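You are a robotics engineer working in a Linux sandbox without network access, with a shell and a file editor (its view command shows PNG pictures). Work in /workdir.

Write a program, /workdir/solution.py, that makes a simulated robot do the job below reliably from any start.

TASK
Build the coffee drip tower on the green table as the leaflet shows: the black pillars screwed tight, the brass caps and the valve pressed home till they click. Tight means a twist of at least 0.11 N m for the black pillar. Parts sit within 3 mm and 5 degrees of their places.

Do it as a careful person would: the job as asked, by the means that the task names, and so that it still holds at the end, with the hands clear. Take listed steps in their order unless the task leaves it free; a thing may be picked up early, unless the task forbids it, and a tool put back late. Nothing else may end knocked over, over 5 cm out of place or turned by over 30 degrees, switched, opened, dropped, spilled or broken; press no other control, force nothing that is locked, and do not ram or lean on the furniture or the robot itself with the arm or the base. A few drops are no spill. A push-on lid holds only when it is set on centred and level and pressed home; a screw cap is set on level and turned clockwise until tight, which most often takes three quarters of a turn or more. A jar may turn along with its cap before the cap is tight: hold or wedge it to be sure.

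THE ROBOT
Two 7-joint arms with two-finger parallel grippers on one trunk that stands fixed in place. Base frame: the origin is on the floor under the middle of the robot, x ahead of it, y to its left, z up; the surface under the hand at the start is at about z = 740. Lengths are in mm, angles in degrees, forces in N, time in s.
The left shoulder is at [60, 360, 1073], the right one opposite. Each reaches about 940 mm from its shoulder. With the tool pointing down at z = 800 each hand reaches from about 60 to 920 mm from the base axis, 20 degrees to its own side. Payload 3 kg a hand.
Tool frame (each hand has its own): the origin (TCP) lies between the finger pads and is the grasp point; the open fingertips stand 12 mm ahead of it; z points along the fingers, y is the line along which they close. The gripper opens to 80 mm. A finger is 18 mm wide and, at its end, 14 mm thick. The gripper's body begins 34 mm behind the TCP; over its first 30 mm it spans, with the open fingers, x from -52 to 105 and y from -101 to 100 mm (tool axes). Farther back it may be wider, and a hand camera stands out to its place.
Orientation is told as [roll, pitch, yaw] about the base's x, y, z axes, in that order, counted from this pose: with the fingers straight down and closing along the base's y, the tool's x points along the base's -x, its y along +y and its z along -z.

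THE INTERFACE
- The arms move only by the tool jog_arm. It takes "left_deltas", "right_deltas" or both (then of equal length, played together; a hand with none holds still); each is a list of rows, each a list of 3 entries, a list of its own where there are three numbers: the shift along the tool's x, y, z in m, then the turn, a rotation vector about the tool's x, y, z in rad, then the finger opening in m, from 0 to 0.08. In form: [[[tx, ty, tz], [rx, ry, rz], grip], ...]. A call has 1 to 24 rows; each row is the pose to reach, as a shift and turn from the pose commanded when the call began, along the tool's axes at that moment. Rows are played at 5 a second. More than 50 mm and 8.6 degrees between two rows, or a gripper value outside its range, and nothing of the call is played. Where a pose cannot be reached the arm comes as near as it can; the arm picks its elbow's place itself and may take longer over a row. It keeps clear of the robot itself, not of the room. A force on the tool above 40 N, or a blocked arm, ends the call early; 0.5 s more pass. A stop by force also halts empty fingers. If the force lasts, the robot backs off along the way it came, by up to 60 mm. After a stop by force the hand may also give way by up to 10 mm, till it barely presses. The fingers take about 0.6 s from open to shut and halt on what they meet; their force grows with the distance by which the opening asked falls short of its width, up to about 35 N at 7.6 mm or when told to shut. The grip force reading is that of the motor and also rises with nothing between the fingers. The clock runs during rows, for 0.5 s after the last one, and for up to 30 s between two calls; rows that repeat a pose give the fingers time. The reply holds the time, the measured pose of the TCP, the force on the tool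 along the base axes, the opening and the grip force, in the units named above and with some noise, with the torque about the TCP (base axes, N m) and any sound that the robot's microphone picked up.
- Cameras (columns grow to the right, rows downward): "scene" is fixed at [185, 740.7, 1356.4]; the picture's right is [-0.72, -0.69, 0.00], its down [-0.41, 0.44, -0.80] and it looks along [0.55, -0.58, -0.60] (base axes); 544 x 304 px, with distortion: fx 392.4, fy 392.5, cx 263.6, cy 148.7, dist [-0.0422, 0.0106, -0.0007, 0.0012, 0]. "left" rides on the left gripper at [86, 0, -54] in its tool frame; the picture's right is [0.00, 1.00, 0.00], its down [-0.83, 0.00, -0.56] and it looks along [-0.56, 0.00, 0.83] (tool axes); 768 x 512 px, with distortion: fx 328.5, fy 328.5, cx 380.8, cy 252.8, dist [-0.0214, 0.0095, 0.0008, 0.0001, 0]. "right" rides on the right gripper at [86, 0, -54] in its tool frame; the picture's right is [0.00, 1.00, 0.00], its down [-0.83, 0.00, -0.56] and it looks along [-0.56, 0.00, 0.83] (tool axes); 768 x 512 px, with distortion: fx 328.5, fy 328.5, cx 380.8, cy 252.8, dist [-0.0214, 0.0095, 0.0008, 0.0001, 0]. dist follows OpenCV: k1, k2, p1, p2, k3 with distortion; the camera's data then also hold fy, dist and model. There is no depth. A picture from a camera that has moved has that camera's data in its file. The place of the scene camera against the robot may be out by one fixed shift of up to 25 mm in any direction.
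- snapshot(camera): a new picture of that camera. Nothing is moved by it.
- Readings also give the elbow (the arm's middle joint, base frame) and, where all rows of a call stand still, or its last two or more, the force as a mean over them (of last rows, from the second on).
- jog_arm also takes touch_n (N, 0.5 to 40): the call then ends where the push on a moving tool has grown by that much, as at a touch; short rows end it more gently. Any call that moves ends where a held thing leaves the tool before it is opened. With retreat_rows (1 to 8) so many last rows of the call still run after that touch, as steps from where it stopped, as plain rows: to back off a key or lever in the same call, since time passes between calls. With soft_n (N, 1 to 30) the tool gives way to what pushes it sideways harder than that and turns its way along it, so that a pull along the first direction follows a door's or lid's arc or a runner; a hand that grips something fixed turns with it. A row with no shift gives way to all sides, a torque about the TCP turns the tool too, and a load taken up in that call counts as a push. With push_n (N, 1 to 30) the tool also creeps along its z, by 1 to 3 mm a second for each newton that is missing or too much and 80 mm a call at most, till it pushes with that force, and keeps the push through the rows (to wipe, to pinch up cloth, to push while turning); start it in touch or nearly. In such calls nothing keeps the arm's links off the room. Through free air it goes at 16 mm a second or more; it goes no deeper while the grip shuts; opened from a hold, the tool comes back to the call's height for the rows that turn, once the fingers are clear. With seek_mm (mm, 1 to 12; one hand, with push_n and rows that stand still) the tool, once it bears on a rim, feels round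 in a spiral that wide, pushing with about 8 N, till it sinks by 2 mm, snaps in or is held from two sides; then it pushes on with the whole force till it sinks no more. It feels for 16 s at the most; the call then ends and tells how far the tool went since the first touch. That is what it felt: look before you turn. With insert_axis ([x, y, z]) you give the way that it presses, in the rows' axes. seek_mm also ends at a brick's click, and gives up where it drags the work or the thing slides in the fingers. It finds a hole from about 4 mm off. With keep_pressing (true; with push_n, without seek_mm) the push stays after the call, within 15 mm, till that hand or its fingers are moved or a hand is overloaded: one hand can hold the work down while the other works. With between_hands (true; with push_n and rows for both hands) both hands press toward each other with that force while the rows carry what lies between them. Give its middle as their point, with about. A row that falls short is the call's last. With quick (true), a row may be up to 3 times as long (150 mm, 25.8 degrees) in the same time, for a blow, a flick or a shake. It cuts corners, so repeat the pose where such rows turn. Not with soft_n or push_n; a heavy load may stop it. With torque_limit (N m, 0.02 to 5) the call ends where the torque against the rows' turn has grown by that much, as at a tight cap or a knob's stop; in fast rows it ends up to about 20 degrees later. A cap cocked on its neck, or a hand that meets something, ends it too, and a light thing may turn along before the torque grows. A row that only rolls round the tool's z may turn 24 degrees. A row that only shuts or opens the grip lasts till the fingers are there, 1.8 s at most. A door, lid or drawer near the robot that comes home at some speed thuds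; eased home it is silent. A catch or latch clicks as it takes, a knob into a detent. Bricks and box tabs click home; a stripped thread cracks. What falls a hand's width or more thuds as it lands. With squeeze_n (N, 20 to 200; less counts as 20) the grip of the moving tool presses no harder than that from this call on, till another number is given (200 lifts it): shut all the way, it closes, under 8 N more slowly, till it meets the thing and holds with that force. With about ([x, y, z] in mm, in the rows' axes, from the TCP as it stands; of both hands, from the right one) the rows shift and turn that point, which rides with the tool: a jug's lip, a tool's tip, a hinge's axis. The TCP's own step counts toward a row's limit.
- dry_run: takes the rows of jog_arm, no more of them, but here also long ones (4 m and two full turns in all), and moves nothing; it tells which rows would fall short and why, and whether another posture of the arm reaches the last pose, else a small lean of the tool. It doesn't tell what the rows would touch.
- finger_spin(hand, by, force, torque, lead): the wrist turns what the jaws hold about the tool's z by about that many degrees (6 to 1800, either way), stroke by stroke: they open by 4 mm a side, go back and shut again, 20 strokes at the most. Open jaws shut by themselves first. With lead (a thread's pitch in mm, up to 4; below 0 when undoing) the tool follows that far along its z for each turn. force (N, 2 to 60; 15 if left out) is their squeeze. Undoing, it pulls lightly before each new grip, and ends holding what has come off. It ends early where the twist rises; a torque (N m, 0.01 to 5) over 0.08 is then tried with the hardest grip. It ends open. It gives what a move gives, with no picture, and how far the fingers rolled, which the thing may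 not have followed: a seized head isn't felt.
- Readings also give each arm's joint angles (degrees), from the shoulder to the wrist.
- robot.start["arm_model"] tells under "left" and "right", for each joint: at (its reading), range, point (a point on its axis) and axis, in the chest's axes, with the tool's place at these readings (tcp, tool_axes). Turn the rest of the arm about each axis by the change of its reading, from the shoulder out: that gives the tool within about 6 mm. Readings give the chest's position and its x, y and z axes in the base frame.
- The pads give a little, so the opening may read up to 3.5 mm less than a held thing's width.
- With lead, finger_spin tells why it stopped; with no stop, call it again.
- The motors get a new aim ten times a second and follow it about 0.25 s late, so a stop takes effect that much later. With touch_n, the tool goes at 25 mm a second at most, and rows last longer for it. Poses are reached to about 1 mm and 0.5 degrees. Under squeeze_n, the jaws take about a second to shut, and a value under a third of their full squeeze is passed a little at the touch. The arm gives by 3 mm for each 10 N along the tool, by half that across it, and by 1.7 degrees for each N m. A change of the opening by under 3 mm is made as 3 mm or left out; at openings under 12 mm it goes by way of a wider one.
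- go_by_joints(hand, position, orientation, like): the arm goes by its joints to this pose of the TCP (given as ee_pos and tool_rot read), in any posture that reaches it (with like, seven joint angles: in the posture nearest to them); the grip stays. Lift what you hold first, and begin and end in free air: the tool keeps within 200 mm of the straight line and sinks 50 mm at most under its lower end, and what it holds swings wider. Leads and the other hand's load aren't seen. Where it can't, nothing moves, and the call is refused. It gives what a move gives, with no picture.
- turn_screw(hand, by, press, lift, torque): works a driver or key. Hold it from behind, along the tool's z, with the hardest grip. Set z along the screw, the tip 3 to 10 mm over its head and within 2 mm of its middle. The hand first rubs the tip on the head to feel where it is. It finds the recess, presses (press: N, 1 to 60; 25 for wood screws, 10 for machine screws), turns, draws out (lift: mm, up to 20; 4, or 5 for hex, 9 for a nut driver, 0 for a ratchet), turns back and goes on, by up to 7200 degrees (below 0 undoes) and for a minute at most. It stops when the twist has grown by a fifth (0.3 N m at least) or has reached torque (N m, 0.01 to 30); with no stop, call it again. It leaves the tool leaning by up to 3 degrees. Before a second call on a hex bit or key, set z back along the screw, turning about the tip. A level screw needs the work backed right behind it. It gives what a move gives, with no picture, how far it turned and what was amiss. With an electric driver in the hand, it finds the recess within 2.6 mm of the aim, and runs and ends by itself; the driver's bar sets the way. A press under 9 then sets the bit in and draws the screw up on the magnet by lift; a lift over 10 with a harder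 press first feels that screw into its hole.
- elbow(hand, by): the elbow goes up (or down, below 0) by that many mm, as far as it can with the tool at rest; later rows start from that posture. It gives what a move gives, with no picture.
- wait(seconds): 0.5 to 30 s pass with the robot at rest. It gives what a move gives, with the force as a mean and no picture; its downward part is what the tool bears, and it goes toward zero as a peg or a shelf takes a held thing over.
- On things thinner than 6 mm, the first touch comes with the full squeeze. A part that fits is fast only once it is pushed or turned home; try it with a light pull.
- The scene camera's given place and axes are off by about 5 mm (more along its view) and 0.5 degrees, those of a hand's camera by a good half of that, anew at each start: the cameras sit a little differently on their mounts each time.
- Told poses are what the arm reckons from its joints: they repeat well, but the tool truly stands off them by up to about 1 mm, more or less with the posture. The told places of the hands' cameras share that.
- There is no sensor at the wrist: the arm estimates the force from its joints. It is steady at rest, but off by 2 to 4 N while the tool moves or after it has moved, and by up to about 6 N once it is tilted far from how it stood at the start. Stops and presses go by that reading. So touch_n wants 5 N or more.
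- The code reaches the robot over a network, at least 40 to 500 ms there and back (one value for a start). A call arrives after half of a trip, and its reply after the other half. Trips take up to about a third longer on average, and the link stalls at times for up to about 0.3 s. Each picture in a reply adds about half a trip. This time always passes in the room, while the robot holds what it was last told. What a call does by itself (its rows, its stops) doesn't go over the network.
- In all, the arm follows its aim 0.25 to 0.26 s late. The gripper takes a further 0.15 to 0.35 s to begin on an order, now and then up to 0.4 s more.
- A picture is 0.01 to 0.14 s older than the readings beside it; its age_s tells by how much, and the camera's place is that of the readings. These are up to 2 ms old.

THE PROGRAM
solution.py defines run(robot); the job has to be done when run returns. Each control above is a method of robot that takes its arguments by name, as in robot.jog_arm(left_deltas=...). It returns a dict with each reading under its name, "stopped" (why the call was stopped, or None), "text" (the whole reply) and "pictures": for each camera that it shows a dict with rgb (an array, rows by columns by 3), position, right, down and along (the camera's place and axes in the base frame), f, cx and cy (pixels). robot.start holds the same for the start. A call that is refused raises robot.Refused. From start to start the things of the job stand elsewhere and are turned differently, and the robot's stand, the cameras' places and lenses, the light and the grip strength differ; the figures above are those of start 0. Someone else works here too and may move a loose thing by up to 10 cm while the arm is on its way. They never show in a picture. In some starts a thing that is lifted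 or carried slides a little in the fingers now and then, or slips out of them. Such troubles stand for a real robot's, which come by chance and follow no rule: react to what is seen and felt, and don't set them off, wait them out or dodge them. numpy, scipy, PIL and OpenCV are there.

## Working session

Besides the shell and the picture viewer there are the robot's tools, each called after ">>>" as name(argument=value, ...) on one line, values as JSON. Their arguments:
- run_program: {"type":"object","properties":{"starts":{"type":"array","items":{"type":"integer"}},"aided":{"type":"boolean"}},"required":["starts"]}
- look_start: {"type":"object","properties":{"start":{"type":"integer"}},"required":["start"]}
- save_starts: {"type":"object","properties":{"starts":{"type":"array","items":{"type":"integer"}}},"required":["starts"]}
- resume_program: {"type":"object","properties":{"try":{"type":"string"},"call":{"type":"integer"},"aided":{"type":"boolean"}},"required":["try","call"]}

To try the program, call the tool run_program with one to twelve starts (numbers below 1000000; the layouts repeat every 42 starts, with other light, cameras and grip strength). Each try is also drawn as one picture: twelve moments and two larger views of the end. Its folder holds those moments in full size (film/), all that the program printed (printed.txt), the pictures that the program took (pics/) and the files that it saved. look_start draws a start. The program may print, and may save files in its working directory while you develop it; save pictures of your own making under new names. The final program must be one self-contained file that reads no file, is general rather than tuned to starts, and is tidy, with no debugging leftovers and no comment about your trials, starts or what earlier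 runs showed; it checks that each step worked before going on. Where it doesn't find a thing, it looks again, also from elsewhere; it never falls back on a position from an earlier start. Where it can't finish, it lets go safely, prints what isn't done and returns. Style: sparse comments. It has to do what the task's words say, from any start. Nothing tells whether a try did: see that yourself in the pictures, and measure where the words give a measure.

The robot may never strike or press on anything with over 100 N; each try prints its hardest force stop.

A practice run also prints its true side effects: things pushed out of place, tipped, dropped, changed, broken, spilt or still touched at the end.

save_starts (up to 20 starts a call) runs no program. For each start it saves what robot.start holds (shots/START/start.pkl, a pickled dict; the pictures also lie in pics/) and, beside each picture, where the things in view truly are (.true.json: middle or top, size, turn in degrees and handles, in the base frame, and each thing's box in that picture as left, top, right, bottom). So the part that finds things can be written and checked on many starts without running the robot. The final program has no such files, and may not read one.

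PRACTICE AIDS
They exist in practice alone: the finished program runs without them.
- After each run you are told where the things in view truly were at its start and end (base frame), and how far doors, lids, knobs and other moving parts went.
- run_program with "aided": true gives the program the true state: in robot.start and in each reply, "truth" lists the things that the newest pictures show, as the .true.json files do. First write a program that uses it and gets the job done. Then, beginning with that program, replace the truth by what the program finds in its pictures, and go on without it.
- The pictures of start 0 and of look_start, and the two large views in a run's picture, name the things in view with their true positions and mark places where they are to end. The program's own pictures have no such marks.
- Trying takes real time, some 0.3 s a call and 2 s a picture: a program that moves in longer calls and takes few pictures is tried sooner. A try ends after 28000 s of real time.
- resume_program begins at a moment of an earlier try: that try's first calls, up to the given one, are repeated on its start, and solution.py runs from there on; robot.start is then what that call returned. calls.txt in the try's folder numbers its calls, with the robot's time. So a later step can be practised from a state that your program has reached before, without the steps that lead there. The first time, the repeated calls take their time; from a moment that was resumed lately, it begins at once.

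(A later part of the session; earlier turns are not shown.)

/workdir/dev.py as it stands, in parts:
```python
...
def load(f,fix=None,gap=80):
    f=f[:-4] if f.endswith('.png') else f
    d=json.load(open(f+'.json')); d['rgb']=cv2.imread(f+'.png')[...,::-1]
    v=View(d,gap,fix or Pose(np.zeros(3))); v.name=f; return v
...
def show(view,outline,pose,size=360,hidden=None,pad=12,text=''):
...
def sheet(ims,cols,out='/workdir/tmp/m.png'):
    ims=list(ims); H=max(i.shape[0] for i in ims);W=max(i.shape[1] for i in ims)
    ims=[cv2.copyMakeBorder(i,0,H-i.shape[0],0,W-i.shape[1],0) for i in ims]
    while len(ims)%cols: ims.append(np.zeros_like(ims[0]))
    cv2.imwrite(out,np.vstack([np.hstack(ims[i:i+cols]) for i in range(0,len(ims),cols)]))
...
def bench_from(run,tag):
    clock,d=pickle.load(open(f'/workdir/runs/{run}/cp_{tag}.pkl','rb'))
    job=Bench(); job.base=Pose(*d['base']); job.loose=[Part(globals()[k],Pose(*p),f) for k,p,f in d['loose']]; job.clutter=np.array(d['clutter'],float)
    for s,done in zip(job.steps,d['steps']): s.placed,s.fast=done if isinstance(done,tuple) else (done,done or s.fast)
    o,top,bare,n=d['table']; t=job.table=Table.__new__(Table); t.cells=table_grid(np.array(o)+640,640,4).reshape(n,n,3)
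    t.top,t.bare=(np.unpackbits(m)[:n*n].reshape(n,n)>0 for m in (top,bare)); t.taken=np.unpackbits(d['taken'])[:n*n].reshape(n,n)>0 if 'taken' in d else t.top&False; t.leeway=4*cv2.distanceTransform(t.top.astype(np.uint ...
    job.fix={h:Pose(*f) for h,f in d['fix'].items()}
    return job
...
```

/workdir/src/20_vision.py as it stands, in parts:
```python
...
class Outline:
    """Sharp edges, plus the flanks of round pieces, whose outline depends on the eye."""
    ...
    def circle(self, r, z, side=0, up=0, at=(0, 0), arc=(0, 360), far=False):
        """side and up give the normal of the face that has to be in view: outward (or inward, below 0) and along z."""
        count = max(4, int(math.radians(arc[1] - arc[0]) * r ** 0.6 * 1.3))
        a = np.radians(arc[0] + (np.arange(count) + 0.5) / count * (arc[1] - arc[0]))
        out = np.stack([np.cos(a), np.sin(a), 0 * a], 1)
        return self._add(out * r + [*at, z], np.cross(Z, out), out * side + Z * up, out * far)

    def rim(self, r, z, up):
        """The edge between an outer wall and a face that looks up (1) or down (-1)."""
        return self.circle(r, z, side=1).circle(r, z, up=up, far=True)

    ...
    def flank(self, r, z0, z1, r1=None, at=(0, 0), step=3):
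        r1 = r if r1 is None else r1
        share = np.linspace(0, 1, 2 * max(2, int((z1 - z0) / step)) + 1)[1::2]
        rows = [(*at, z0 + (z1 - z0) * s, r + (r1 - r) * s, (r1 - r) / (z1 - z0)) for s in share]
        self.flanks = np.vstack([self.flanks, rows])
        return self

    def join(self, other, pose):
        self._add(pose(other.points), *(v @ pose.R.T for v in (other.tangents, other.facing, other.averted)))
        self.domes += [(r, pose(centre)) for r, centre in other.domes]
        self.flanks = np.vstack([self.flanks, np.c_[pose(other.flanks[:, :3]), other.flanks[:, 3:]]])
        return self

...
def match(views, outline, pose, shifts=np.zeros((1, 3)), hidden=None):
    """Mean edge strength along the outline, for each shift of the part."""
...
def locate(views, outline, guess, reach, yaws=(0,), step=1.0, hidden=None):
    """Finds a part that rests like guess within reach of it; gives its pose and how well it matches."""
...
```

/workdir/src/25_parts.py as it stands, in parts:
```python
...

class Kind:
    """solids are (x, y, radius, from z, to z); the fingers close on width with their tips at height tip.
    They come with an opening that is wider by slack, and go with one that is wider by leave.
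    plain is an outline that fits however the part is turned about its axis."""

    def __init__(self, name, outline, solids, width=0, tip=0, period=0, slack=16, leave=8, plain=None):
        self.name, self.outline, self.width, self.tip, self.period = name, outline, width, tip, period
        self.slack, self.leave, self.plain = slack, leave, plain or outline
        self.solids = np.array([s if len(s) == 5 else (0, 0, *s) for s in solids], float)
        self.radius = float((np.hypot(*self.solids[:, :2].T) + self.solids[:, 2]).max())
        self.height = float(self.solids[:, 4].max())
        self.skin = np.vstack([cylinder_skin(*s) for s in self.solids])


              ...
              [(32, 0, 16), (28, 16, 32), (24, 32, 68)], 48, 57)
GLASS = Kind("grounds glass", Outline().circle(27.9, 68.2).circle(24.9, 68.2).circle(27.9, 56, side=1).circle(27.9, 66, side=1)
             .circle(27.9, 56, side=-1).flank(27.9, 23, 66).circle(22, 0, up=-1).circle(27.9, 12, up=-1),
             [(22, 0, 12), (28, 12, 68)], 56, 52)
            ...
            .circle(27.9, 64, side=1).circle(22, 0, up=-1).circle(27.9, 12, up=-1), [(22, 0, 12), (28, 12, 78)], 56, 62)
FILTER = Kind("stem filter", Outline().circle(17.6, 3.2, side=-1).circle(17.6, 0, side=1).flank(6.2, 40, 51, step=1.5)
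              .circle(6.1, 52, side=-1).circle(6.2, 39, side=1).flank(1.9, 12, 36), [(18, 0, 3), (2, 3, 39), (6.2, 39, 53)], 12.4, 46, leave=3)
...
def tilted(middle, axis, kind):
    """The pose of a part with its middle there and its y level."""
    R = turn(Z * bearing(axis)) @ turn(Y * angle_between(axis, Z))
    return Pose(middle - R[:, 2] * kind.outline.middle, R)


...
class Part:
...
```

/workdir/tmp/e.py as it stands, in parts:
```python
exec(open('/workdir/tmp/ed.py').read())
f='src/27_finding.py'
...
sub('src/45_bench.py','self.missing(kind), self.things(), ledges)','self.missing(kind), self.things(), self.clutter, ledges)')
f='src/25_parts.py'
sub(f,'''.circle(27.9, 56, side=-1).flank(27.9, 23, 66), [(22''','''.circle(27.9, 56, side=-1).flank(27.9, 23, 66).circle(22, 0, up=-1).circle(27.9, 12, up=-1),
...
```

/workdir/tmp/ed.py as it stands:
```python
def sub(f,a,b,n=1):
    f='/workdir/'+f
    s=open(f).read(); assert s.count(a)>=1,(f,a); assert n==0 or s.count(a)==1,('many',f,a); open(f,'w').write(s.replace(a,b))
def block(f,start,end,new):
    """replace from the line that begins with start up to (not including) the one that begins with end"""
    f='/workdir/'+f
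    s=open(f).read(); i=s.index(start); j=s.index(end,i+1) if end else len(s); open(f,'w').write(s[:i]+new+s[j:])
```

```bash
cd /workdir && cat src/50_job*; cat exp/e7.py exp/hooks.py
```

```text
# ---------------------------------------------------------------- the job

REST = {"left": Pose([320, 230, 1120], tool(0)), "right": Pose([320, -230, 1120], tool(0))}
NUDGES = ((0, 0), (-1.2, 0), (1.2, 0), (0, 0), (0, 1.1), (0, -1.1), (-2.4, 0), (2.4, 0), (-1.2, 1.1), (1.2, -1.1), (-1.2, -1.1), (1.2, 1.1))


class Job(Bench):
    def __init__(self, robot):
        super().__init__()
        state = dict(robot.start)
        self.arms = {name: Arm(robot, name, state) for name in HANDS}
        self.lost_near = None

    def screen(self, arm, near, without=None):
        return screen_round(self.things(without) + arm.load, near)

    def built(self):
        return outline_of(step for step in self.steps if step.placed)

    def travel(self, arm, goal):
        """Takes the arm there, once the other one has made way."""
        for other in self.arms.values():
            if other is not arm and goal not in (PARK[arm.name], REST[arm.name]) and dist(other.pose.p, PARK[other.name].p) > 30:
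                self.travel(other, PARK[other.name])
        room = self.room(self.things())
        for _ in range(3):
            way = route(room, arm, goal, 22) or route(room, arm, goal, 11)
            if arm.contorted or way is None and route(room, arm, PARK[arm.name], 11) is None:
                self.untangle(arm)
                way = route(room, arm, goal, 22) or route(room, arm, goal, 11)
            if way is None:
                raise Trouble(f"no clear way for the {arm.name} arm")
            stopped = arm.move(*way)
            self.check_grip(arm)
            if not stopped and dist(arm.pose.p, goal.p) < 6 and twist(arm.pose, goal) < 3:
                return
            if stopped not in (None, SHORT) or dist(arm.pose.p, goal.p) < 30:
                break
            self.failed += [(arm.name, station) for station in way[:-1]]
        raise Trouble(f"the {arm.name} arm did not get there: {stopped or SHORT}")

    def untangle(self, arm):
        """Gets the arm out of an awkward posture: straight up, and then by its joints to above its parking place."""
        arm.lift(max(1180 - arm.pose.p[2], 1), shift=10, touch_n=12)
        if arm.pose.p[2] > max(pose.p[2] + kind.height for kind, pose in self.things()) + 70 + 110 * bool(arm.part):
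            arm.call("go_by_joints", hand=arm.name, position=(PARK[arm.name].p + Z * 80).tolist(), orientation=[0, 0, 0],
                     like=[0, -15, 0, 135, 0, 60, 0])

    def approach(self, arm, pose, rise):
        """Goes to that far above the pose; a pose that can't be got to is not planned again."""
        held = arm.part
        try:
            self.travel(arm, pose.shifted(Z * rise))
        except Trouble:
            if arm.part is held:
                self.failed.append((arm.name, pose))
            raise

    def look_from(self, arm, poses):
        """Views from these poses, or from as near to them as there is room and reach for."""
        views, room, arm.opening = [], self.room(self.things()), 80
        for pose in poses:
            options = (within_reach(arm.name, pose.shifted(Z * up)) for up in (0, 50, 100, 150, 200))
            for option in (o for o in options if clearance(room, arm, o) > 25):
                with contextlib.suppress(Trouble):
                    self.travel(arm, option)
                views.append(arm.look())
                break
        return views

    # ------------------------------------------------------------ looking for things

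    def overview(self, arm):
        side, centre = SIDE[arm.name], self.base.p * [1, 1, 0]
        spots = ((-150, 300, -18), (30, 290, -8), (40, 70, -12), (-150, 70, -18))
        return self.look_from(arm, [Pose(centre + [x, side * y, 1030], tool(0, lean)) for x, y, lean in spots])

    def close_ups(self, arm, p, height):
        yaws = [bearing(p - SHOULDER[arm.name]) + SIDE[arm.name] * a for a in (75, 0, -85)]
        return self.look_from(arm, [Pose(p * [1, 1, 0] - heading(yaw) * 35 + Z * height, tool(yaw)) for yaw in yaws])

    def survey(self, pictures):
        """Finds the base, calibrates both hand cameras on it, and finds the parts."""
        views = [View(pictures[hand], arm.gap, arm.fix) for hand, arm in self.arms.items()]
        base, score = find_base(views, (650, 50), 450)
        for arm, (x, y) in itertools.product(self.arms.values(), ((450, 200), (600, 0))):
            if score < 0.55:
                views += self.look_from(arm, [Pose([x, y * SIDE[arm.name], 1080], tool(0, -10))])
                base, score = find_base(views, (650, 50), 450)
        if score < 0.4:
            raise Trouble("the base was not found")
        self.base, views = base, []
        for arm in self.arms.values():
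            wide = self.overview(arm)
            close = self.close_ups(arm, self.base.p, 915)
            arm.fix, self.base = calibrate(close + wide[2:], self.base)
            for view in wide:
                view.correct(arm.fix)
            views += wide + close
        self.table = Table(views, self.base.p)
        complete = self.take_stock(views, self.base.p, 560, False)
        self.map_clutter(views)
        if not complete:
            any(self.take_stock(*search, False) for search in self.searches())
            self.map_clutter(views)

    def searches(self):
        """Sets of views, with the middle and reach of what they cover: round the loss, overall, then piece by piece."""
        def round_about(p):
            arm = min(self.arms.values(), key=lambda a: dist(SHOULDER[a.name], p) + 0.3 * dist(a.pose.p, p))
            return self.close_ups(arm, p, 930), p, 190

        if self.lost_near is not None:
            yield round_about(self.lost_near)
        yield [view for arm in self.arms.values() for view in self.overview(arm)], self.base.p, 560
        for x, y in ((120, 0), (-150, 0), (0, 200), (0, -200), (150, 300), (150, -300), (-170, 300), (-170, -300)):
            yield round_about(self.base.p + [x, y, 0])

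    def refresh(self, views):
        """Finds the tower again, and forgets the parts that are no longer where they were."""
        if sum(view.sees(view.project(self.base(girdle(60, 22)))).mean() for view in views) >= 1.5:
            base, score = follow(views, self.built(), self.base, screen_round(self.things(), self.base.p))
            if score < 0.4:
                base, _ = find_base(views, self.base.p, 130, self.built(), self.base.yaw)
                moved = [(step.kind, base @ step.seat) for step in self.steps if step.placed and base]
                base, score = follow(views, self.built(), base, Screen(moved)) if base else (None, 0)
            self.base = base if score >= 0.4 else self.base
        for part in list(self.loose):
            hidden, (colour, marks, _) = screen_round(self.things(part), part.middle), LOOKS[part.kind]
            near = [view for view in views if dist(view.cam.p, part.middle) < 380]
            if votes(near, part.pose(marks), colour, hidden)[1].mean() >= 2 and likeness(near, part, hidden) < 0.12:
                self.loose.remove(part)

    def find_in_seat(self, views, step):
        """Looks for a missing part in or just above this step's place."""
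        kind, seat = step.kind, self.base @ step.seat
        hidden = screen_round([thing for thing in self.things() if (kind, thing[0]) != (FILTER, GLASS)], seat.p, kind)
        part = find_askew(views, kind, seat, hidden)
        if match(views, kind.plain, part.pose, hidden=hidden)[0] > 0.45 and likeness(views, part, hidden) > 0.2:
            offset = part.pose.p - seat.p
            step.placed = math.hypot(*offset[:2]) < 3 and offset[2] < (3 if step.fast else 9) and angle_between(part.pose.axis, Z) < 5
            if not step.placed:
                self.loose.append(Part(kind, tilted(part.middle, part.pose.axis, kind) if part.lying else part.pose))

    def seek(self, step):
        """Looks for the missing parts until they are found or it has looked everywhere."""
        for views, middle, reach in self.searches():
            self.refresh(views)
            if self.missing(step.kind) and not step.placed and dist(middle[:2], self.base.p[:2]) < 120:
                self.find_in_seat(views, step)
            if self.take_stock(views, middle, reach, True):
                break
        self.lost_near = None

    def lose(self, part, near):
        if part in self.loose:
            self.loose.remove(part)
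        self.lost_near = near

    # ------------------------------------------------------------ taking and placing

    def take(self, arm, part, hold):
        kind, width = part.kind, span(part.kind, hold)
        arm.opening = min(width + kind.slack, 80)
        planned = part.pose @ hold.inv()
        self.misses.append(part.middle)
        self.approach(arm, planned, 60)
        view, hidden = arm.look(), self.screen(arm, part.pose.p, part)
        half, pitch = (180, 10) if kind is CAP and 45 < part.tilt < 140 else (12, 2) if part.tilt > 8 else (kind.period / 2, 3)
        part.pose, score = locate([view], part.outline, part.pose, 9, np.arange(-half, half + 1, pitch), hidden=hidden)
        grasp, likely = part.pose @ hold.inv(), likeness([view], part, hidden)
        if likely < 0.33 and score < (0.4 if kind is GLASS else 0.6) or \
                kind is CAP and likeness([view], other_way(view, part, hidden), hidden) > likely + 0.1:
            self.lose(part, part.middle)
            raise Trouble(f"the {kind.name} is not where it was")
        if awkwardness(self.room(self.things(part)), arm.name, grasp, arm.opening, 60) == math.inf and \
                (dist(grasp.p, planned.p) > 2.5 or twist(grasp, planned) > 6):
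            raise Trouble(f"the {kind.name} has moved")
        if arm.move(grasp.shifted(Z * 35)) or arm.move(grasp, shift=5, touch_n=9) or dist(arm.pose.p, grasp.p) > 3:
            self.failed.append((arm.name, grasp))
            arm.move(grasp.shifted(Z * 60))
            raise Trouble(f"the fingers did not get to the {kind.name}")
        arm.grip(0)
        if not kind.width - 4 < arm.gap < width + 3:
            arm.grip(width + kind.slack)
            arm.move(grasp.shifted(Z * 60))
            self.lose(part, part.middle)
            raise Trouble(f"the fingers missed the {kind.name}")
        self.loose.remove(part)
        self.misses = [p for p in self.misses if dist(p, part.middle) > 50]
        arm.part, arm.hold = part, centred(kind, arm.pose.inv() @ part.pose, hold)
        arm.lift(20, shift=6)
        arm.lift(40)
        self.check_grip(arm)

    def shove(self, part):
        self.misses = []
        hand, start, end = self.shoving(part)
        arm = self.arms[hand]
        arm.opening = 0
        self.approach(arm, start, 50)
        if arm.move(start, shift=4, touch_n=8):
            self.failed.append((hand, start))
        else:
            arm.move(end, shift=2.5, touch_n=10)
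            arm.move(arm.pose.shifted(unit(start.p - end.p) * 4))
        arm.lift(60, shift=10)
        self.lose(part, part.middle + (end.p - start.p) * 0.7)

    def check_grip(self, arm):
        if arm.part and arm.gap < arm.part.kind.width - 5:
            part, arm.part, arm.hold = arm.part, None, None
            self.lose(part, arm.pose.p)
            raise Trouble(f"the {part.kind.name} slipped out")

    def check_hold(self, arm, view):
        """Measures how the part sits in the fingers."""
        self.check_grip(arm)
        hold, score = fit_hold(view, arm.part, arm.hold)
        if score > 0.3:
            arm.hold = hold
        return score

    def check_tower(self, arm, view, step):
        """Finds the tower again and gives the step's place."""
        hidden, sidelong = self.screen(arm, self.base.p), view.cam.R[2, 2] > -0.3
        base, score = sight_sidelong(view, self.built(), self.base, hidden) if sidelong else follow([view], self.built(), self.base, hidden)
        if score < 0.33:
            self.lost_near = self.base.p
            raise Trouble("the tower is not where it was")
        if not sidelong:
            self.base = base
        found = refine([view], outline_of(step.guides), lambda x: base @ upright([x[0], x[1], 0], x[2]),
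                       (0.4, 0.4, 0.15 if step.kind is RING else 1e-3), hidden, (2.5, 1.5, 1.5))
        return found @ step.seat

    def insert(self, arm, step, end):
        """Lowers the held part into its place, turned as in end."""
        kind, spin = step.kind, upright(np.zeros(3), round((end.yaw - self.base.yaw) / 5) * 5)
        planned = end @ arm.hold.inv()
        self.approach(arm, planned, step.rise)
        for ahead, aside in NUDGES:
            view = arm.look()
            self.check_hold(arm, view)
            goal = self.check_tower(arm, view, step) @ spin @ arm.hold.inv()
            goal = goal.shifted(np.cross(Z, goal.R[:, 1]) * -ahead + goal.R[:, 1] * aside)
            if twist(goal, planned) > 12 + abs(wrap(end.yaw - (self.base @ spin).yaw)):
                raise Trouble(f"the {kind.name} has tipped in the fingers")
            arm.move(Pose([*goal.p[:2], arm.pose.p[2]], goal.R))
            self.check_grip(arm)
            touched = arm.move(goal.shifted(Z * (step.entry + 4)), shift=5, touch_n=8) or \
                arm.move(goal.shifted(Z * -10), shift=1.3, touch_n=6)
            short = arm.pose.p[2] - goal.p[2]
            if touched and arm.gap > kind.width - 5 and short < {BLACK: 6.5, CAP: 6, VALVE: 7}.get(kind, 3):
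                return short
            if arm.gap < kind.width - 5:
                arm.grip(kind.width + kind.leave)
                self.let_go(arm, step.rise - short)
                self.lost_near = self.base.p
                raise Trouble(f"the {kind.name} slipped out")
            arm.lift(step.rise - short, shift=10)
        self.failed.append((arm.name, planned))
        raise Trouble(f"the {kind.name} does not go into its place")

    def let_go(self, arm, rise):
        """Opens and lifts clear; fingertips that have sunk into the tank open too little to catch it from inside."""
        kind, rim = arm.part.kind, self.last_step(TANK).seat.p[2] + TANK.height
        in_tank = kind is VALVE and rim - 30 < heights(arm.pose, hand_boxes(arm.gap)).min() < rim + 2
        arm.grip(max(arm.gap + 3, span(kind, arm.hold) + kind.leave * (not in_tank)))
        arm.part = arm.hold = None
        arm.lift(25, shift=8)
        arm.lift(max(rise - 25, 10))

    def set_down(self, arm, end):
        part = arm.part
        self.approach(arm, end @ arm.hold.inv(), 50)
        if end.axis[2] > 0.7:
            self.check_hold(arm, arm.look())
        goal = end @ arm.hold.inv()
        arm.move(goal.shifted(Z * 40))
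        touched = arm.move(goal.shifted(Z * 5), shift=5, touch_n=8) or arm.move(goal.shifted(Z * -26), shift=1.3, touch_n=6)
        self.check_grip(arm)
        short = arm.pose.p[2] - goal.p[2]
        if not touched or short > 9:
            self.failed.append((arm.name, goal))
            arm.move(goal.shifted(Z * 55), shift=10)
            raise Trouble(f"the {part.kind.name} did not come down on the table")
        self.let_go(arm, 55)
        if short < -6:
            return self.lose(part, end.p)
        if dist(end.p, part.pose.p) > 1:
            part = Part(part.kind, upright([*end.p[:2], TABLE], end.yaw) if end.axis[2] > 0.7 else end)
        self.loose.append(part)

    def put_away(self, arm):
        """Sets the held part down on a free spot, or where it came from."""
        part, room = arm.part, self.room(self.things())
        ends = [upright(spot, yaw) @ part.at_origin for spot in self.free_spots(room, part) for yaw in range(0, 360, 30)]
        cost, end = easiest(room, arm.name, ends + alike(part.pose, 360 if part.lying else 60), arm.hold, part.kind.width + 8, 50)
        if cost == math.inf:
            raise Trouble(f"no place to put the {part.kind.name} down")
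        self.set_down(arm, end)

    # ------------------------------------------------------------ making fast

    def screw(self, arm):
        """Turns the pillar between the fingers till the twist is well above what is asked."""
        for angle in (1000, 460, 60, 60, 300):
            if "torque asked" in arm.call("finger_spin", hand=arm.name, by=angle, force=25, torque=0.14, lead=1.0)["text"]:
                arm.call("finger_spin", hand=arm.name, by=14, force=25, torque=0.25, lead=1.0)
                return True
        return False

    def press(self, arm, forces):
        """Presses straight down with one force after the other till it clicks."""
        for force in forces:
            if not arm.clicked:
                arm.lift(-36, shift=1.5, touch_n=force)

    def fasten(self, step):
        """Goes back to a part that sits in its place, to screw it tight or to press it home with shut fingers."""
        kind, seat = step.kind, self.base @ step.seat
        hold, gap = (hold_on(BLACK, 0), 36) if kind is BLACK else (Pose(Z * (kind.height + 14), DOWN).inv(), 0)
        room = self.room([(other, pose) for other, pose in self.things() if dist(pose.p, seat.p) > 1])
        cost, pose, arm = min(((*easiest(room, name, alike(seat, 0), hold, gap, 50), arm) for name, arm in self.arms.items()),
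                              key=lambda option: option[0])
        if cost == math.inf:
            raise Trouble(f"no way to get at the {kind.name}")
        arm.opening, arm.clicked = gap, False
        self.approach(arm, pose @ hold.inv(), 50)
        blocked = arm.lift(-50 if kind is BLACK else -62, shift=3, touch_n=7)
        if kind is BLACK:
            step.fast = not blocked and self.screw(arm)
        else:
            self.press(arm, (28, 35))
        arm.opening = arm.gap
        arm.lift(55, shift=10)
        step.fast |= arm.clicked and kind is not BLACK
        self.check_seat(arm, step)
        if not step.fast:
            raise Trouble(f"the {kind.name} is not fast")

    def check_seat(self, arm, step):
        """Makes sure that the part is seen in its place; also follows the tower."""
        view, kind = arm.look(), step.kind
        if view.tool.axis[2] < -0.8:
            base, score = follow([view], self.built(), self.base, screen_round(self.things(), self.base.p))
            self.base = base if score > 0.4 else self.base
        seat = self.base @ step.seat
        others = [(other, pose) for other, pose in self.things() if dist(pose.p, seat.p) > 1 and (kind, other) != (FILTER, GLASS)]
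        pose, score = locate([view], BLACK.plain if kind is BLACK else kind.outline, seat, 6, hidden=screen_round(others, seat.p))
        step.placed = score > 0.4 and np.linalg.norm(np.cross(pose.p - seat.p, unit(seat.p - view.cam.p))) < 4
        if not step.placed:
            self.lost_near = seat.p
            raise Trouble(f"the {kind.name} is not seen in its place")
        return score, (pose.p - seat.p)[:2]

    def bring(self, step):
        """Makes one transfer toward this step."""
        transfer, final = self.plan(step)
        arm, transfer.part.pose = self.arms[transfer.hand], transfer.start
        self.take(arm, transfer.part, transfer.hold)
        if not final:
            return self.set_down(arm, transfer.end)
        arm.clicked = False
        self.insert(arm, step, transfer.end)
        if step.kind is BLACK:
            if math.hypot(*arm.hold.inv().p[:2]) > 1.2 or angle_between(arm.hold.axis, -Z) > 1.5:
                pillar = arm.pose @ arm.hold
                arm.grip(34)
                arm.move(upright(pillar.p, pillar.yaw) @ transfer.hold.inv(), shift=2)
            step.fast = self.screw(arm)
        elif not step.fast:
            self.press(arm, (30,) if step.kind is CAP else (28, 35))
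        self.let_go(arm, {CARAFE: 130, CAP: 40}.get(step.kind, 55))
        step.placed, step.fast = True, step.fast or arm.clicked and step.kind is not BLACK
        self.check_seat(arm, step)

    def advance(self, step):
        for arm in self.arms.values():
            self.check_grip(arm)
            if arm.part:
                self.put_away(arm)
        if self.lost_near is not None or not step.placed and not any(part.kind is step.kind for part in self.loose):
            self.seek(step)
        if self.stubborn():
            self.shove(self.stubborn())
        elif not step.placed:
            self.bring(step)
        elif not step.fast:
            self.fasten(step)

    def do(self, step):
        """Keeps at a step through setbacks; a part that only won't click doesn't hold up the rest."""
        setbacks = []
        for _ in range(60):
            if step.done or step.placed and step.kind is not BLACK and sum(setbacks) > 2:
                return
            try:
                self.advance(step)
            except Trouble as trouble:
                print(f"Setback: {trouble}.")
                setbacks.append(step.placed)
                if len(setbacks) > 20:
                    break
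        raise Trouble(f"gave up on the {step.kind.name}")

    def wind_up(self):
        """Sets down whatever is held and takes the hands clear."""
        for arm in self.arms.values():
            for _ in range(3):
                with contextlib.suppress(Trouble):
                    self.check_grip(arm)
                    if arm.part:
                        self.put_away(arm)
            with contextlib.suppress(Trouble):
                if arm.part:
                    arm.lift(TABLE - arm.pose.p[2], shift=5, touch_n=7)
                    self.let_go(arm, 80)
                self.travel(arm, PARK[arm.name])
        for arm in self.arms.values():
            with contextlib.suppress(Trouble):
                self.travel(arm, REST[arm.name])


def run(robot):
    job = Job(robot)
    try:
        job.survey(robot.start["pictures"])
        for step in job.steps:
            job.do(step)
    except Trouble as trouble:
        print(f"Stopped: {trouble}.")
    job.wind_up()
    undone = [step.kind.name + (" (in place but not fast)" if step.placed else "") for step in job.steps if not step.done]
    print("Not done: " + ", ".join(undone) if undone else "The drip tower is built.")
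def run(robot):
    job=Job(robot)
    try:
        if 'STATES' in globals():
            state=STATES[min(STATES,key=lambda c:abs(c-robot.start['clock']))]; restore(job,state); globals().update(STEPS=state['STEPS'],DROP=state['DROP'])
        else:
            job.survey(robot.start['pictures'])
        n=0
        for step in job.steps:
            n+=not step.done
            if n>globals().get('STEPS',99): break
            job.do(step)
        job.wind_up()
        print('finished',job.arms['left'].state['clock'],[s.done for s in job.steps].count(True))
    except Trouble as e: print('TROUBLE',e,[s.done for s in job.steps].count(True))
    except Exception: print(traceback.format_exc()[-900:])
def hook(name):
    def deco(f):
        old=getattr(Job,name)
        setattr(Job,name,lambda self,*a,**k:f(old,self,*a,**k))
    return deco
D=lambda g:'%.0f/%.0f'%(wrap(bearing(g.R[:,1])-90),np.degrees(np.arcsin(-g.R[2,0])))
@hook('plan')
def _(old,self,step):
    t=time.process_time(); r=old(self,step); (cost,hand,part,hold,start,end),final=r
    log('PLAN',part.kind.name,hand,'cost %.1f'%cost,'pick',part.middle,D(start@hold.inv()),'put' if final else 'stage %s'%end.p,D(end@hold.inv()),'%.1fs'%(time.process_time()-t)); return r
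_likeness=likeness
def likeness(views,part,hidden=None):
    s=_likeness(views,part,hidden)
    if len(views)==1 and views[0] is N.get('view') and not N.get('seeking'): log('  likeness %.2f'%s,part.middle,truth_of(part.kind,part.middle),overlay(views[0],[(part.outline,part.pose,hidden)],part.kind.name,pad=60))
    return s
@hook('seek')
def _(old,self,step):
    N['seeking']=True; log('SEEK',self.lost_near)
    try: old(self,step)
    finally: N['seeking']=False
@hook('refresh')
def _(old,self,views):
    L=list(self.loose); b=self.base; old(self,views); log('  refresh',len(views),'base',self.base.p[:2]-b.p[:2],'%.1f'%(self.base.yaw-b.yaw),'forgot',[(p.kind.name,p.middle) for p in L if p not in self.loose])
@hook('find_in_seat')
def _(old,self,views,step):
    n=len(self.loose); old(self,views,step); log('  in seat',step.placed,[(p.middle,p.pose.axis) for p in self.loose[n:]])
@hook('fasten')
def _(old,self,step):
    log('FASTEN',step.kind.name); old(self,step)
@hook('take')
def _(old,self,arm,part,hold):
    p0=part.pose; old(self,arm,part,hold); log('  took: moved',part.pose.p-p0.p,'gap',arm.gap,'hold',relative(arm.hold,hold))
@hook('take_stock')
def _(old,self,views,middle,reach,dropped):
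    n=len(self.loose); r=old(self,views,middle,reach,dropped); log('  stock',len(views),r,[(p.kind.name,np.round(p.middle).tolist(),round(angle_between(p.pose.axis,Z)),round(p.score,2))+((truth_of(p.kind,p.middle),) if dropped else ()) for p in self.loose[n:]]); return r
@hook('check_hold')
def _(old,self,arm,view):
    h0=arm.hold; s=old(self,arm,view); k=arm.part.kind
    tag=overlay(view,[(arm.part.outline,view.tool@arm.hold,None)],'hold'); P=view.tool@arm.hold
    pickle.dump((k.name,h0.p,h0.R,arm.fix.p,arm.fix.R,arm.gap,N['clock'],arm.name,N.get('truth')),open('%s_hold.pkl'%tag,'wb'))
    log('  hold',relative(arm.hold,h0),'score %.2f gap %.1f'%(s,arm.gap),P(Z*k.outline.middle),'tilt %.1f'%angle_between(P.axis,Z),truth_of(k,arm.pose.p),tag); return s
@hook('check_tower')
def _(old,self,arm,view,step):
    try: r=old(self,arm,view,step)
    except Trouble: r=None; raise
    finally:
        hid=self.screen(arm,self.base.p); g=(r or self.base@step.seat)@step.seat.inv(); built=self.built()
        items=[(built,g,hid)]+([(arm.part.kind.outline,view.tool@arm.hold,None)] if arm.part else [])
        log('  tower',self.base.p[:2],'%.1f'%self.base.yaw,'guides',g.p[:2]-self.base.p[:2],'%.1f'%(g.yaw-self.base.yaw),'score %.2f %.2f'%(match([view],built,g,hidden=hid)[0],match([view],outline_of(step.guides),g,hidden=hid)[0]),overlay(view,items,step.kind.name,size=700))
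    return r
@hook('insert')
def _(old,self,arm,step,end):
    s=old(self,arm,step,end); log('  inserted: short %.1f'%s); return s
@hook('check_seat')
def _(old,self,arm,step):
    s=(0,0)
    try: s=old(self,arm,step)
    finally: p=(self.base@step.seat); log('  seat %.2f'%s[0],s[1],'base',self.base.p[:2],'%.1f'%self.base.yaw,truth_of(step.kind,p.p),overlay(N['view'],[(step.kind.outline,p,screen_round(self.things(),p.p))],'seat',pad=60))
@hook('travel')
def _(old,self,arm,goal):
    try: old(self,arm,goal)
    except Trouble as e:
        P=Posture(arm.name,goal); log('  travel failed',e,arm.pose.p,goal.p,turn_of(arm.pose.R.T@goal.R),arm.state[arm.name+'_joint angles'],'model',np.round([P.span,P.bend,P.roll,P.spin]),P.elbow,arm.state[arm.name+'_elbow']); raise
@hook('advance')
def _(old,self,step):
    try: old(self,step)
    except Trouble as e: log('!! TROUBLE',e); raise
    N['n']=N.get('n',0)+1; checkpoint(self,'%02d'%N['n'])
@hook('survey')
def _(old,self,pictures):
    old(self,pictures); checkpoint(self,'00')
@hook('take')
def _(old,self,arm,part,hold):
    old(self,arm,part,hold)
    D=globals().get('DROP')
    if D and D[0][0] in part.kind.name:
        _,xy,up,tip=D.pop(0); now=arm.pose@arm.hold
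        if xy=='seat':
            step=[s for s in self.steps if not s.done][0]; R=(N['plan'].end).R; p=(self.base@step.seat).p+[tip,0,up]
        else:
            R=turn(X*tip)@now.R; p=np.array([*(np.array(xy[1:])+self.base.p[:2] if xy[0]=='b' else xy),TABLE+up])
        self.travel(arm,(Pose(p,R)@arm.hold.inv()).shifted(Z*50)); arm.lift(-50,shift=10)
        arm.grip(arm.gap+14); arm.lift(45); arm.grip(0); log('DROPPED',part.kind.name,p); self.check_grip(arm)
@hook('plan')
def _(old,self,step):
    r=old(self,step); N['plan']=r[0]; return r
@hook('shoving')
def _(old,self,part):
    t=time.process_time(); r=old(self,part); log('SHOVE',part.kind.name,part.middle,r[0],r[1].p,D(r[1]),r[2].p-r[1].p,'%.1fs'%(time.process_time()-t)); return r
@hook('untangle')
def _(old,self,arm):
    j=arm.state[arm.name+'_joint angles']; p=arm.pose.p; old(self,arm); log('UNTANGLE',arm.name,p,j,arm.pose.p,arm.state[arm.name+'_joint angles'])
@hook('travel')
def _(old,self,arm,goal):
    old(self,arm,goal); sag=Posture(arm.name,arm.pose).elbow[2]-arm.state[arm.name+'_elbow'][2]; j=arm.state[arm.name+'_joint angles']
    if sag>70 or max(map(abs,j[:3]))>100: log('  sag %.0f'%sag,arm.name,arm.pose.p,j)
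```

```bash
cd /workdir && cat tmp/t14.py; sed -n 270,292p src/27_finding.py; cat exp/util.py; cat dev.py; cat cp.py
```

```text
exec(open('/workdir/dev.py').read())
job=bench_from('032_start9','01'); fs=sorted(f for f in glob.glob('runs/040_start9/pics/*.png') if 'scene' not in f and '/000_' not in f)[2:5]; print(fs)
V=[load(f,job.fix['left' if 'left' in f else 'right']) for f in fs]
job.loose=[p for p in job.loose if p.kind is not GLASS]; n=len(job.loose); t=time.time()
job.take_stock(V,np.array([400,-47,740.]),190,True); ims=[]
for p in job.loose[n:]:
    hid=screen_round(job.things(p),p.middle,p.kind); print(p.middle,p.tilt,p.score,[len(trace(v,p.outline,p.pose,hid)[0]) for v in V],time.time()-t); ims+=[show(v,p.outline,p.pose,300,hid) for v in V]
p=Part(GLASS,tilted(np.array([401,-47,774.]),-Z,GLASS)); print(likeness(V,p)); ims+=[show(v,p.outline,p.pose,300) for v in V]
sheet(ims,3)
        if not (other in (RING, BASE) and kind is CAP or pose.p[2] > TABLE + 40 or pose.axis[2] < 0.5 and other in RODS):
            room = (41 if other is RING else other.radius) + min(kind.radius, 41) - 5
            spots = spots[np.hypot(*(spots - pose(Z * other.outline.middle))[:, :2].T) > room]
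    return spots


def find_parts(views, kind, spots, most, others, clutter, ledges=None):
    """Up to so many parts of this kind at these spots, apart from the others.
    With ledges, spots on top of other things, it also looks for parts that were dropped and may have landed any way."""
    def rate(candidates, weight=1.0):
        possible = [part for part in candidates if not pierced(part, solid) and not any(overlap(part, *other) for other in others)]
        return [(weight * likeness(views, part, screen_round(others, part.middle, kind)), part) for part in possible]

    def best(least):
        parts = []
        for score, part in sorted(rated, key=lambda item: -item[0]):
            if score > least and all(dist(part.middle[:2], other.middle[:2]) > 1.5 * kind.radius for other in parts):
                part.score = score
                parts.append(part)
        return parts

    dropped, free = ledges is not None, apart_from(others, kind, spots)
    solid = np.vstack([clutter] + [pose(other.skin) for other, pose in others])
np.set_printoptions(precision=1,suppress=True,linewidth=170)
import re,pickle,base64,zlib,time,functools,traceback
N={'img':0}; LOG=open('log.txt','w',buffering=1)
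def log(*a): print(*a,file=LOG)
def overlay(view,items,name,size=420,pad=25):
    pxs=[trace(view,o,p,h)[1] for o,p,h in items]; px=np.vstack(pxs+[view.project(items[0][1].p[None])] if not len(pxs[0]) else pxs[:1])
    c=(px.min(0)+px.max(0))/2; w=min((px.max(0)-px.min(0)).max()+2*pad,700); s=size/w
    M=np.array([[-s,0,size/2+s*c[0]],[0,-s,size/2+s*c[1]]])
    im=cv2.warpAffine(np.ascontiguousarray(view.rgb[...,::-1]),M,(size,size),flags=cv2.INTER_CUBIC)
    for q,col in zip(pxs,[(255,0,255),(0,255,255),(255,255,0)]):
        for p in q@M[:,:2].T+M[:,2]: cv2.circle(im,(int(p[0]*8),int(p[1]*8)),7,col,-1,cv2.LINE_AA,3)
    N['img']+=1; f='d%03d_%s.jpg'%(N['img'],name.replace(' ','_')); cv2.imwrite(f,im); return f[:4]
_call=Arm.call
def call(self,control,**a):
    r=_call(self,control,**a)
    extra=[l for l in r['text'].split('\n') if l and not l.startswith(('chest','left','right','clock','truth','stops so far'))]
    if extra: log('    [%s %s %.0fs]'%(control,self.name,r['clock']),re.sub('stopped in row.*as much as was asked.*tool got','touch',' | '.join(extra))[:200],'z',round(self.pose.p[2],1),'F',np.array(self.state[self.name+'_ft_force']),'gap',self.gap)
    return r
Arm.call=call
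_look=Arm.look
def look(self):
    r=self.robot.snapshot(camera=self.name); N['truth']=r.get('truth',[]); N['clock']=r.get('clock'); N['view']=v=View(r['pictures'][self.name],self.gap,self.fix); return v
Arm.look=look
def truth_of(kind,near):
    w=kind.name.split(); T=[t for t in N.get('truth',[]) if w[0] in t['name'] and w[-1] in t['name']]
    if not T: return ''
    t=min(T,key=lambda t:dist(t['centre'],near)); return 'T%s tilt %s'%(t['centre'],t['tilt'])
def relative(hold,ref):
    d=hold@ref.inv(); return '%s %s'%(d.p,turn_of(d.R))
def snapshot_state(job):
    name={id(v):k for k,v in globals().items() if isinstance(v,Kind)}; P=lambda p:(p.p.tolist(),p.R.tolist())
    return dict(base=P(job.base),steps=[(s.placed,s.fast) for s in job.steps],loose=[(name[id(p.kind)],P(p.pose),p.floor) for p in job.loose],
        fix={h:P(a.fix) for h,a in job.arms.items()},opening={h:a.opening for h,a in job.arms.items()},clutter=np.round(job.clutter,1).astype(np.float32),
        table=(job.table.cells[0,0].tolist(),np.packbits(job.table.top),np.packbits(job.table.bare),len(job.table.top)),taken=np.packbits(job.table.taken))
def restore(job,d):
    job.base=Pose(*d['base']); job.loose=[Part(globals()[k],Pose(*p),f) for k,p,f in d['loose']]; job.clutter=np.array(d['clutter'],float)
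    for s,done in zip(job.steps,d['steps']): s.placed,s.fast=done if isinstance(done,tuple) else (done,done or s.fast)
    for h,a in job.arms.items(): a.fix=Pose(*d['fix'][h]); a.opening=d['opening'][h]
    o,top,bare,n=d['table']; t=job.table=Table.__new__(Table); t.cells=table_grid(np.array(o)+640,640,4).reshape(n,n,3)
    t.top,t.bare=(np.unpackbits(m)[:n*n].reshape(n,n)>0 for m in (top,bare)); t.taken=np.unpackbits(d['taken'])[:n*n].reshape(n,n)>0 if 'taken' in d else t.top&False; t.leeway=4*cv2.distanceTransform(t.top.astype(np.uint8),cv2.DIST_L2,3)
    job.lost_near=np.array(d['lost']) if 'lost' in d else None
def checkpoint(job,tag):
    clock=job.arms['left'].state['clock']
    pickle.dump((clock,snapshot_state(job)),open('cp_%s.pkl'%tag,'wb')); log('== checkpoint',tag,'clock',clock,'wall %.0f'%(time.time()-T0))
T0=time.time()
import glob,json,os,sys,pickle,time
sys.path.append("/workdir")
exec(''.join(open(f).read() for f in sorted(glob.glob('/workdir/src/*.py'))))
np.set_printoptions(precision=2,suppress=True,linewidth=170)
def fix_of(c): return Pose(c[:3],Rotation.from_rotvec(c[3:]).as_matrix())
def load(f,fix=None,gap=80):
    f=f[:-4] if f.endswith('.png') else f
    d=json.load(open(f+'.json')); d['rgb']=cv2.imread(f+'.png')[...,::-1]
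    v=View(d,gap,fix or Pose(np.zeros(3))); v.name=f; return v
def L0(run,n):
    f=glob.glob(f'/workdir/runs/{run}_start0/pics/{n}_*.png')[0]; h='left' if 'left' in f else 'right'
    return load(f,fix_of(np.load(f'/workdir/tmp/cal0_{h}.npy')))
def show(view,outline,pose,size=360,hidden=None,pad=12,text=''):
    _,px,n=trace(view,outline,pose,hidden)
    if not len(px): px=view.project(pose.p[None])
    c=(px.min(0)+px.max(0))/2; w=(px.max(0)-px.min(0)).max()+2*pad; s=size/w
    M=np.array([[-s,0,size/2+s*c[0]],[0,-s,size/2+s*c[1]]])
    im=cv2.warpAffine(np.ascontiguousarray(view.rgb[...,::-1]),M,(size,size),flags=cv2.INTER_CUBIC)
    for p in px@M[:,:2].T+M[:,2]: cv2.circle(im,(int(p[0]*8),int(p[1]*8)),8,(255,0,255),-1,cv2.LINE_AA,3)
    cv2.putText(im,text,(3,12),0,0.42,(0,0,255),1)
    return im
def sheet(ims,cols,out='/workdir/tmp/m.png'):
    ims=list(ims); H=max(i.shape[0] for i in ims);W=max(i.shape[1] for i in ims)
    ims=[cv2.copyMakeBorder(i,0,H-i.shape[0],0,W-i.shape[1],0) for i in ims]
    while len(ims)%cols: ims.append(np.zeros_like(ims[0]))
    cv2.imwrite(out,np.vstack([np.hstack(ims[i:i+cols]) for i in range(0,len(ims),cols)]))
def survey_views(run):
    clock,st=pickle.load(open(f'/workdir/runs/{run}/cp_00.pkl','rb'))
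    fs=sorted(f for f in glob.glob(f'/workdir/runs/{run}/pics/*.png') if 'scene' not in f)
    return [load(f,Pose(*st['fix']['left' if 'left' in f else 'right'])) for f in fs],Pose(*st['base'])
def ortho(views,middle,reach=520,step=2,z=TABLE):
    g=table_grid(middle,reach,step); g[:,2]=z; n=int(len(g)**.5)
    st=[]
    for v in views:
        px=v.project(g); c=v.pick(v.rgb,px).astype(np.float32); c[~v.sees(px)]=np.nan; st.append(c)
    import warnings
    with warnings.catch_warnings():
        warnings.simplefilter('ignore'); m=np.nan_to_num(np.nanmedian(st,0))
    return np.ascontiguousarray(m.reshape(n,n,3)[::-1,::-1,::-1].astype(np.uint8)),g,n
def bench_from(run,tag):
    clock,d=pickle.load(open(f'/workdir/runs/{run}/cp_{tag}.pkl','rb'))
    job=Bench(); job.base=Pose(*d['base']); job.loose=[Part(globals()[k],Pose(*p),f) for k,p,f in d['loose']]; job.clutter=np.array(d['clutter'],float)
    for s,done in zip(job.steps,d['steps']): s.placed,s.fast=done if isinstance(done,tuple) else (done,done or s.fast)
    o,top,bare,n=d['table']; t=job.table=Table.__new__(Table); t.cells=table_grid(np.array(o)+640,640,4).reshape(n,n,3)
    t.top,t.bare=(np.unpackbits(m)[:n*n].reshape(n,n)>0 for m in (top,bare)); t.taken=np.unpackbits(d['taken'])[:n*n].reshape(n,n)>0 if 'taken' in d else t.top&False; t.leeway=4*cv2.distanceTransform(t.top.astype(np.uint8),cv2.DIST_L2,3)
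    job.fix={h:Pose(*f) for h,f in d['fix'].items()}
    return job
def pic(run,n,job,gap=80):
    f=glob.glob(f'/workdir/runs/{run}/pics/{n:03d}_*.png')[0]
    return load(f,job.fix['left' if 'left' in f else 'right'],gap)

def holds_of(run,only=''):
    """yields (tag, kind, hold before, view, bench, truth, try number) for each check_hold of a run"""
    import re
    d=f'/workdir/runs/{run}'; fs=sorted(f for f in glob.glob(d+'/pics/*.png') if '000_' not in f); cp='00'; i=0; n=0; K={k.name:k for k in LOOKS}
    for l in open(d+'/log.txt'):
        if l.startswith('== checkpoint'): cp=l.split()[2]
        if l.startswith('PLAN'): n=0
        if l.startswith('  hold'):
            tag=l.split()[-1]; name,hp,hR,fp,fR,gap,clock,hand,truth=pickle.load(open(f'{d}/{tag}_hold.pkl','rb')); n+=1
            est=np.array(re.search(r'gap \S+ \[(.*?)\]',l)[1].split(),float); h=Pose(hp,hR); k=K[name]
            for j in range(i,len(fs)):
                c=json.load(open(fs[j][:-4]+'.json')); tool_=Pose(c['position'],np.array([c[x] for x in('right','down','along')]).T)@Pose(LENS,MOUNT).inv()
                if hand in fs[j] and dist((tool_@h)(Z*k.outline.middle),est)<12: i=j+1; break
            else: continue
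            if only in name: yield tag,k,h,load(fs[j],Pose(fp,fR),gap),bench_from(run,cp),truth,n
# cp.py RUN:TAG[:STEPS[:DROP[:CALL:KIND,x,y,lostx,losty]]] ... -> exp/state.py holding several states keyed by clock
import sys,pickle,glob,zlib,base64
S={}
for a in sys.argv[1:]:
    run,tag,*rest=a.split(':')
    d=f'/workdir/runs/{run}'
    clock,state=pickle.load(open(f'{d}/cp_{tag}.pkl','rb'))
    L=[l.split() for l in open(d+'/calls.txt')]
    c=min(L,key=lambda l:abs(float(l[1])-clock))
    state['STEPS']=int(rest[0]) if rest else 99; state['DROP']=eval(rest[1]) if len(rest)>1 else None
    if len(rest)>2:
        c=[l for l in L if l[0]==rest[2]][0]; clock=float(c[1]); k,x,y,lx,ly=rest[3].split(',')
        state['loose'].remove(min([p for p in state['loose'] if p[0]==k],key=lambda p:(p[1][0][0]-float(x))**2+(p[1][0][1]-float(y))**2)); state['lost']=[float(lx),float(ly),900]
    S[clock]=state; print(run,c,clock)
open('/workdir/exp/state.py','w').write('STATES=pickle.loads(zlib.decompress(base64.b64decode(%r)))\n'%base64.b64encode(zlib.compress(pickle.dumps(S))))
```

```bash
cd /workdir && cat > tmp/t16.py <<'E'
exec(open('/workdir/dev.py').read())
job=bench_from('032_start9','01'); fs=sorted(f for f in glob.glob('runs/040_start9/pics/*.png') if 'scene' not in f and '/000_' not in f)[2:5]
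V=[load(f,job.fix['left' if 'left' in f else 'right']) for f in fs]
p=Part(GLASS,tilted(np.array([401,-47,774.]),-Z,GLASS))
o=Outline().circle(27.9,68.2)
pose,s=locate(V,Outline().circle(27.9, 68.2).circle(27.9, 56, side=1).circle(27.9, 66, side=1).flank(27.9,23,66),p.pose,6); print(pose.p,s)
for r in np.arange(17,30,1.):
    print(r,' '.join('%3.0f'%(100*match(V,Outline().circle(r,z),pose)[0]) for z in np.arange(-1,27,1.)))
ims=[show(v,Outline().circle(27.9,68.2,side=1),pose,400,pad=40) for v in V]
sheet(ims,3)
E
python3 tmp/t16.py
```

```text
[400.6  -46.97 808.1 ] 0.5227413348964756
17.0  22  23  25  25  25  24  25  27  28  29  29  26  21  16  15  14  13  12  10   8   8  12  16  17  16  13  12  13
18.0  31  29  32  38  41  40  36  32  28  22  17  15  15  14  12  11  10  10  12  16  19  21  20  17  15  16  20  23
19.0  55  57  54  52  54  53  47  35  21  15  14  14  14  14  14  12  12  17  21  23  21  16  14  17  22  27  29  29
20.0  56  62  61  56  46  39  34  30  27  21  16  13  13  15  19  23  23  20  17  13  13  19  25  29  32  33  31  26
21.0  28  39  43  41  35  31  30  32  32  29  24  19  17  18  20  23  22  19  17  22  28  32  35  34  31  26  22  20
22.0  18  15  21  30  35  37  34  32  34  36  36  35  32  27  23  21  25  33  38  39  36  35  31  24  20  18  16  16
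23.0  12  12  13  19  28  34  38  38  37  39  42  41  37  32  28  30  32  34  36  35  30  19  14  14  13  14  17  24
24.0  11  13  13  14  17  26  33  38  41  39  37  38  40  43  42  37  31  26  19  14  14  14  12   9  14  21  27  31
25.0  11  11  13  15  17  20  28  34  38  40  42  44  47  47  43  37  28  19  16  15  16  20  28  34  34  35  35  35
26.0  12  13  14  16  18  19  20  24  32  40  45  46  45  44  40  36  32  25  19  18  24  29  33  37  38  35  30  23
27.0  13  14  16  17  17  17  19  22  26  33  37  39  37  35  39  42  45  48  51  49  43  39  36  34  31  24  20  16
28.0  15  15  15  15  16  19  21  22  21  21  24  26  30  33  37  45  55  62  64  63  58  49  37  27  25  25  25  24
29.0  15  15  15  17  19  20  19  18  15  13  14  19  26  33  40  43  45  50  54  53  46  42  37  33  29  26  26  26
```

View /workdir/tmp/m.png

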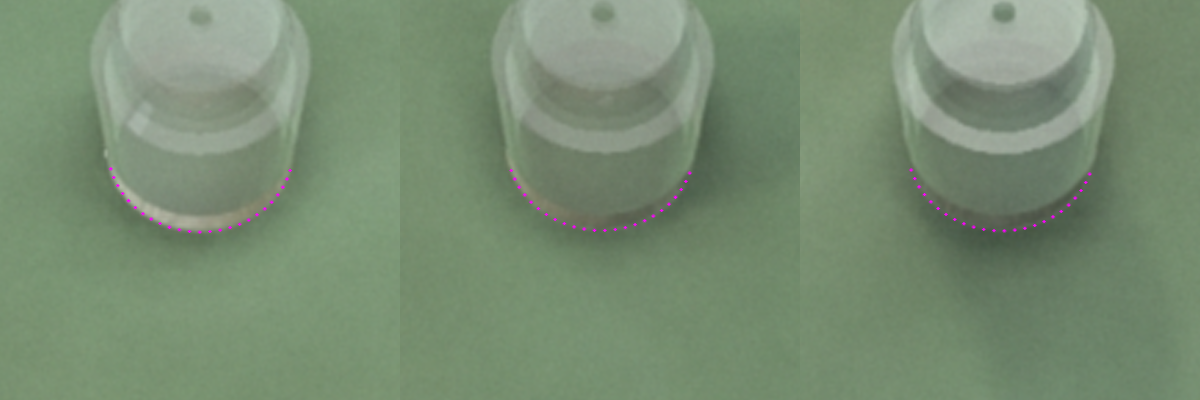

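```bash
cd /workdir && cat > tmp/p1.py <<'E'
exec(open('tmp/ed.py').read())
f='src/25_parts.py'
block(f,'GLASS = Kind(','FILTER = Kind(','''GLASS = Kind("grounds glass", vessel_outline(68.2).circle(27.9, 56, side=1).circle(27.9, 66, side=1).circle(27.9, 56, side=-1, up=0.5),
             [(22, 0, 12), (28, 12, 68)], 56, 52)
TANK = Kind("drip tank", vessel_outline(78.1).circle(27.9, 34, side=1).circle(27.9, 64, side=1), [(22, 0, 12), (28, 12, 78)], 56, 62)
''')
sub(f,'''class Kind:''','''def vessel_outline(top):
    return Outline().rim(27.9, top, 1).circle(24.9, top, up=1).flank(27.9, 23, top - 2).circle(19.8, 0.5, up=-1).circle(27.9, 18, up=-1)


class Kind:''')
E
cat tmp/ed.py; python3 tmp/p1.py; python3 tmp/t14.py
```

```text
def sub(f,a,b,n=1):
    f='/workdir/'+f
    s=open(f).read(); assert s.count(a)>=1,(f,a); assert n==0 or s.count(a)==1,('many',f,a); open(f,'w').write(s.replace(a,b))
def block(f,start,end,new):
    """replace from the line that begins with start up to (not including) the one that begins with end"""
    f='/workdir/'+f
    s=open(f).read(); i=s.index(start); j=s.index(end,i+1) if end else len(s); open(f,'w').write(s[:i]+new+s[j:])
['runs/040_start9/pics/100_right.png', 'runs/040_start9/pics/103_right.png', 'runs/040_start9/pics/105_right.png']
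[400.57 -46.94 774.23] 179.8692451731539 0.5611738804939279 [224, 224, 224] 14.790722608566284
0.5909014496980173
```

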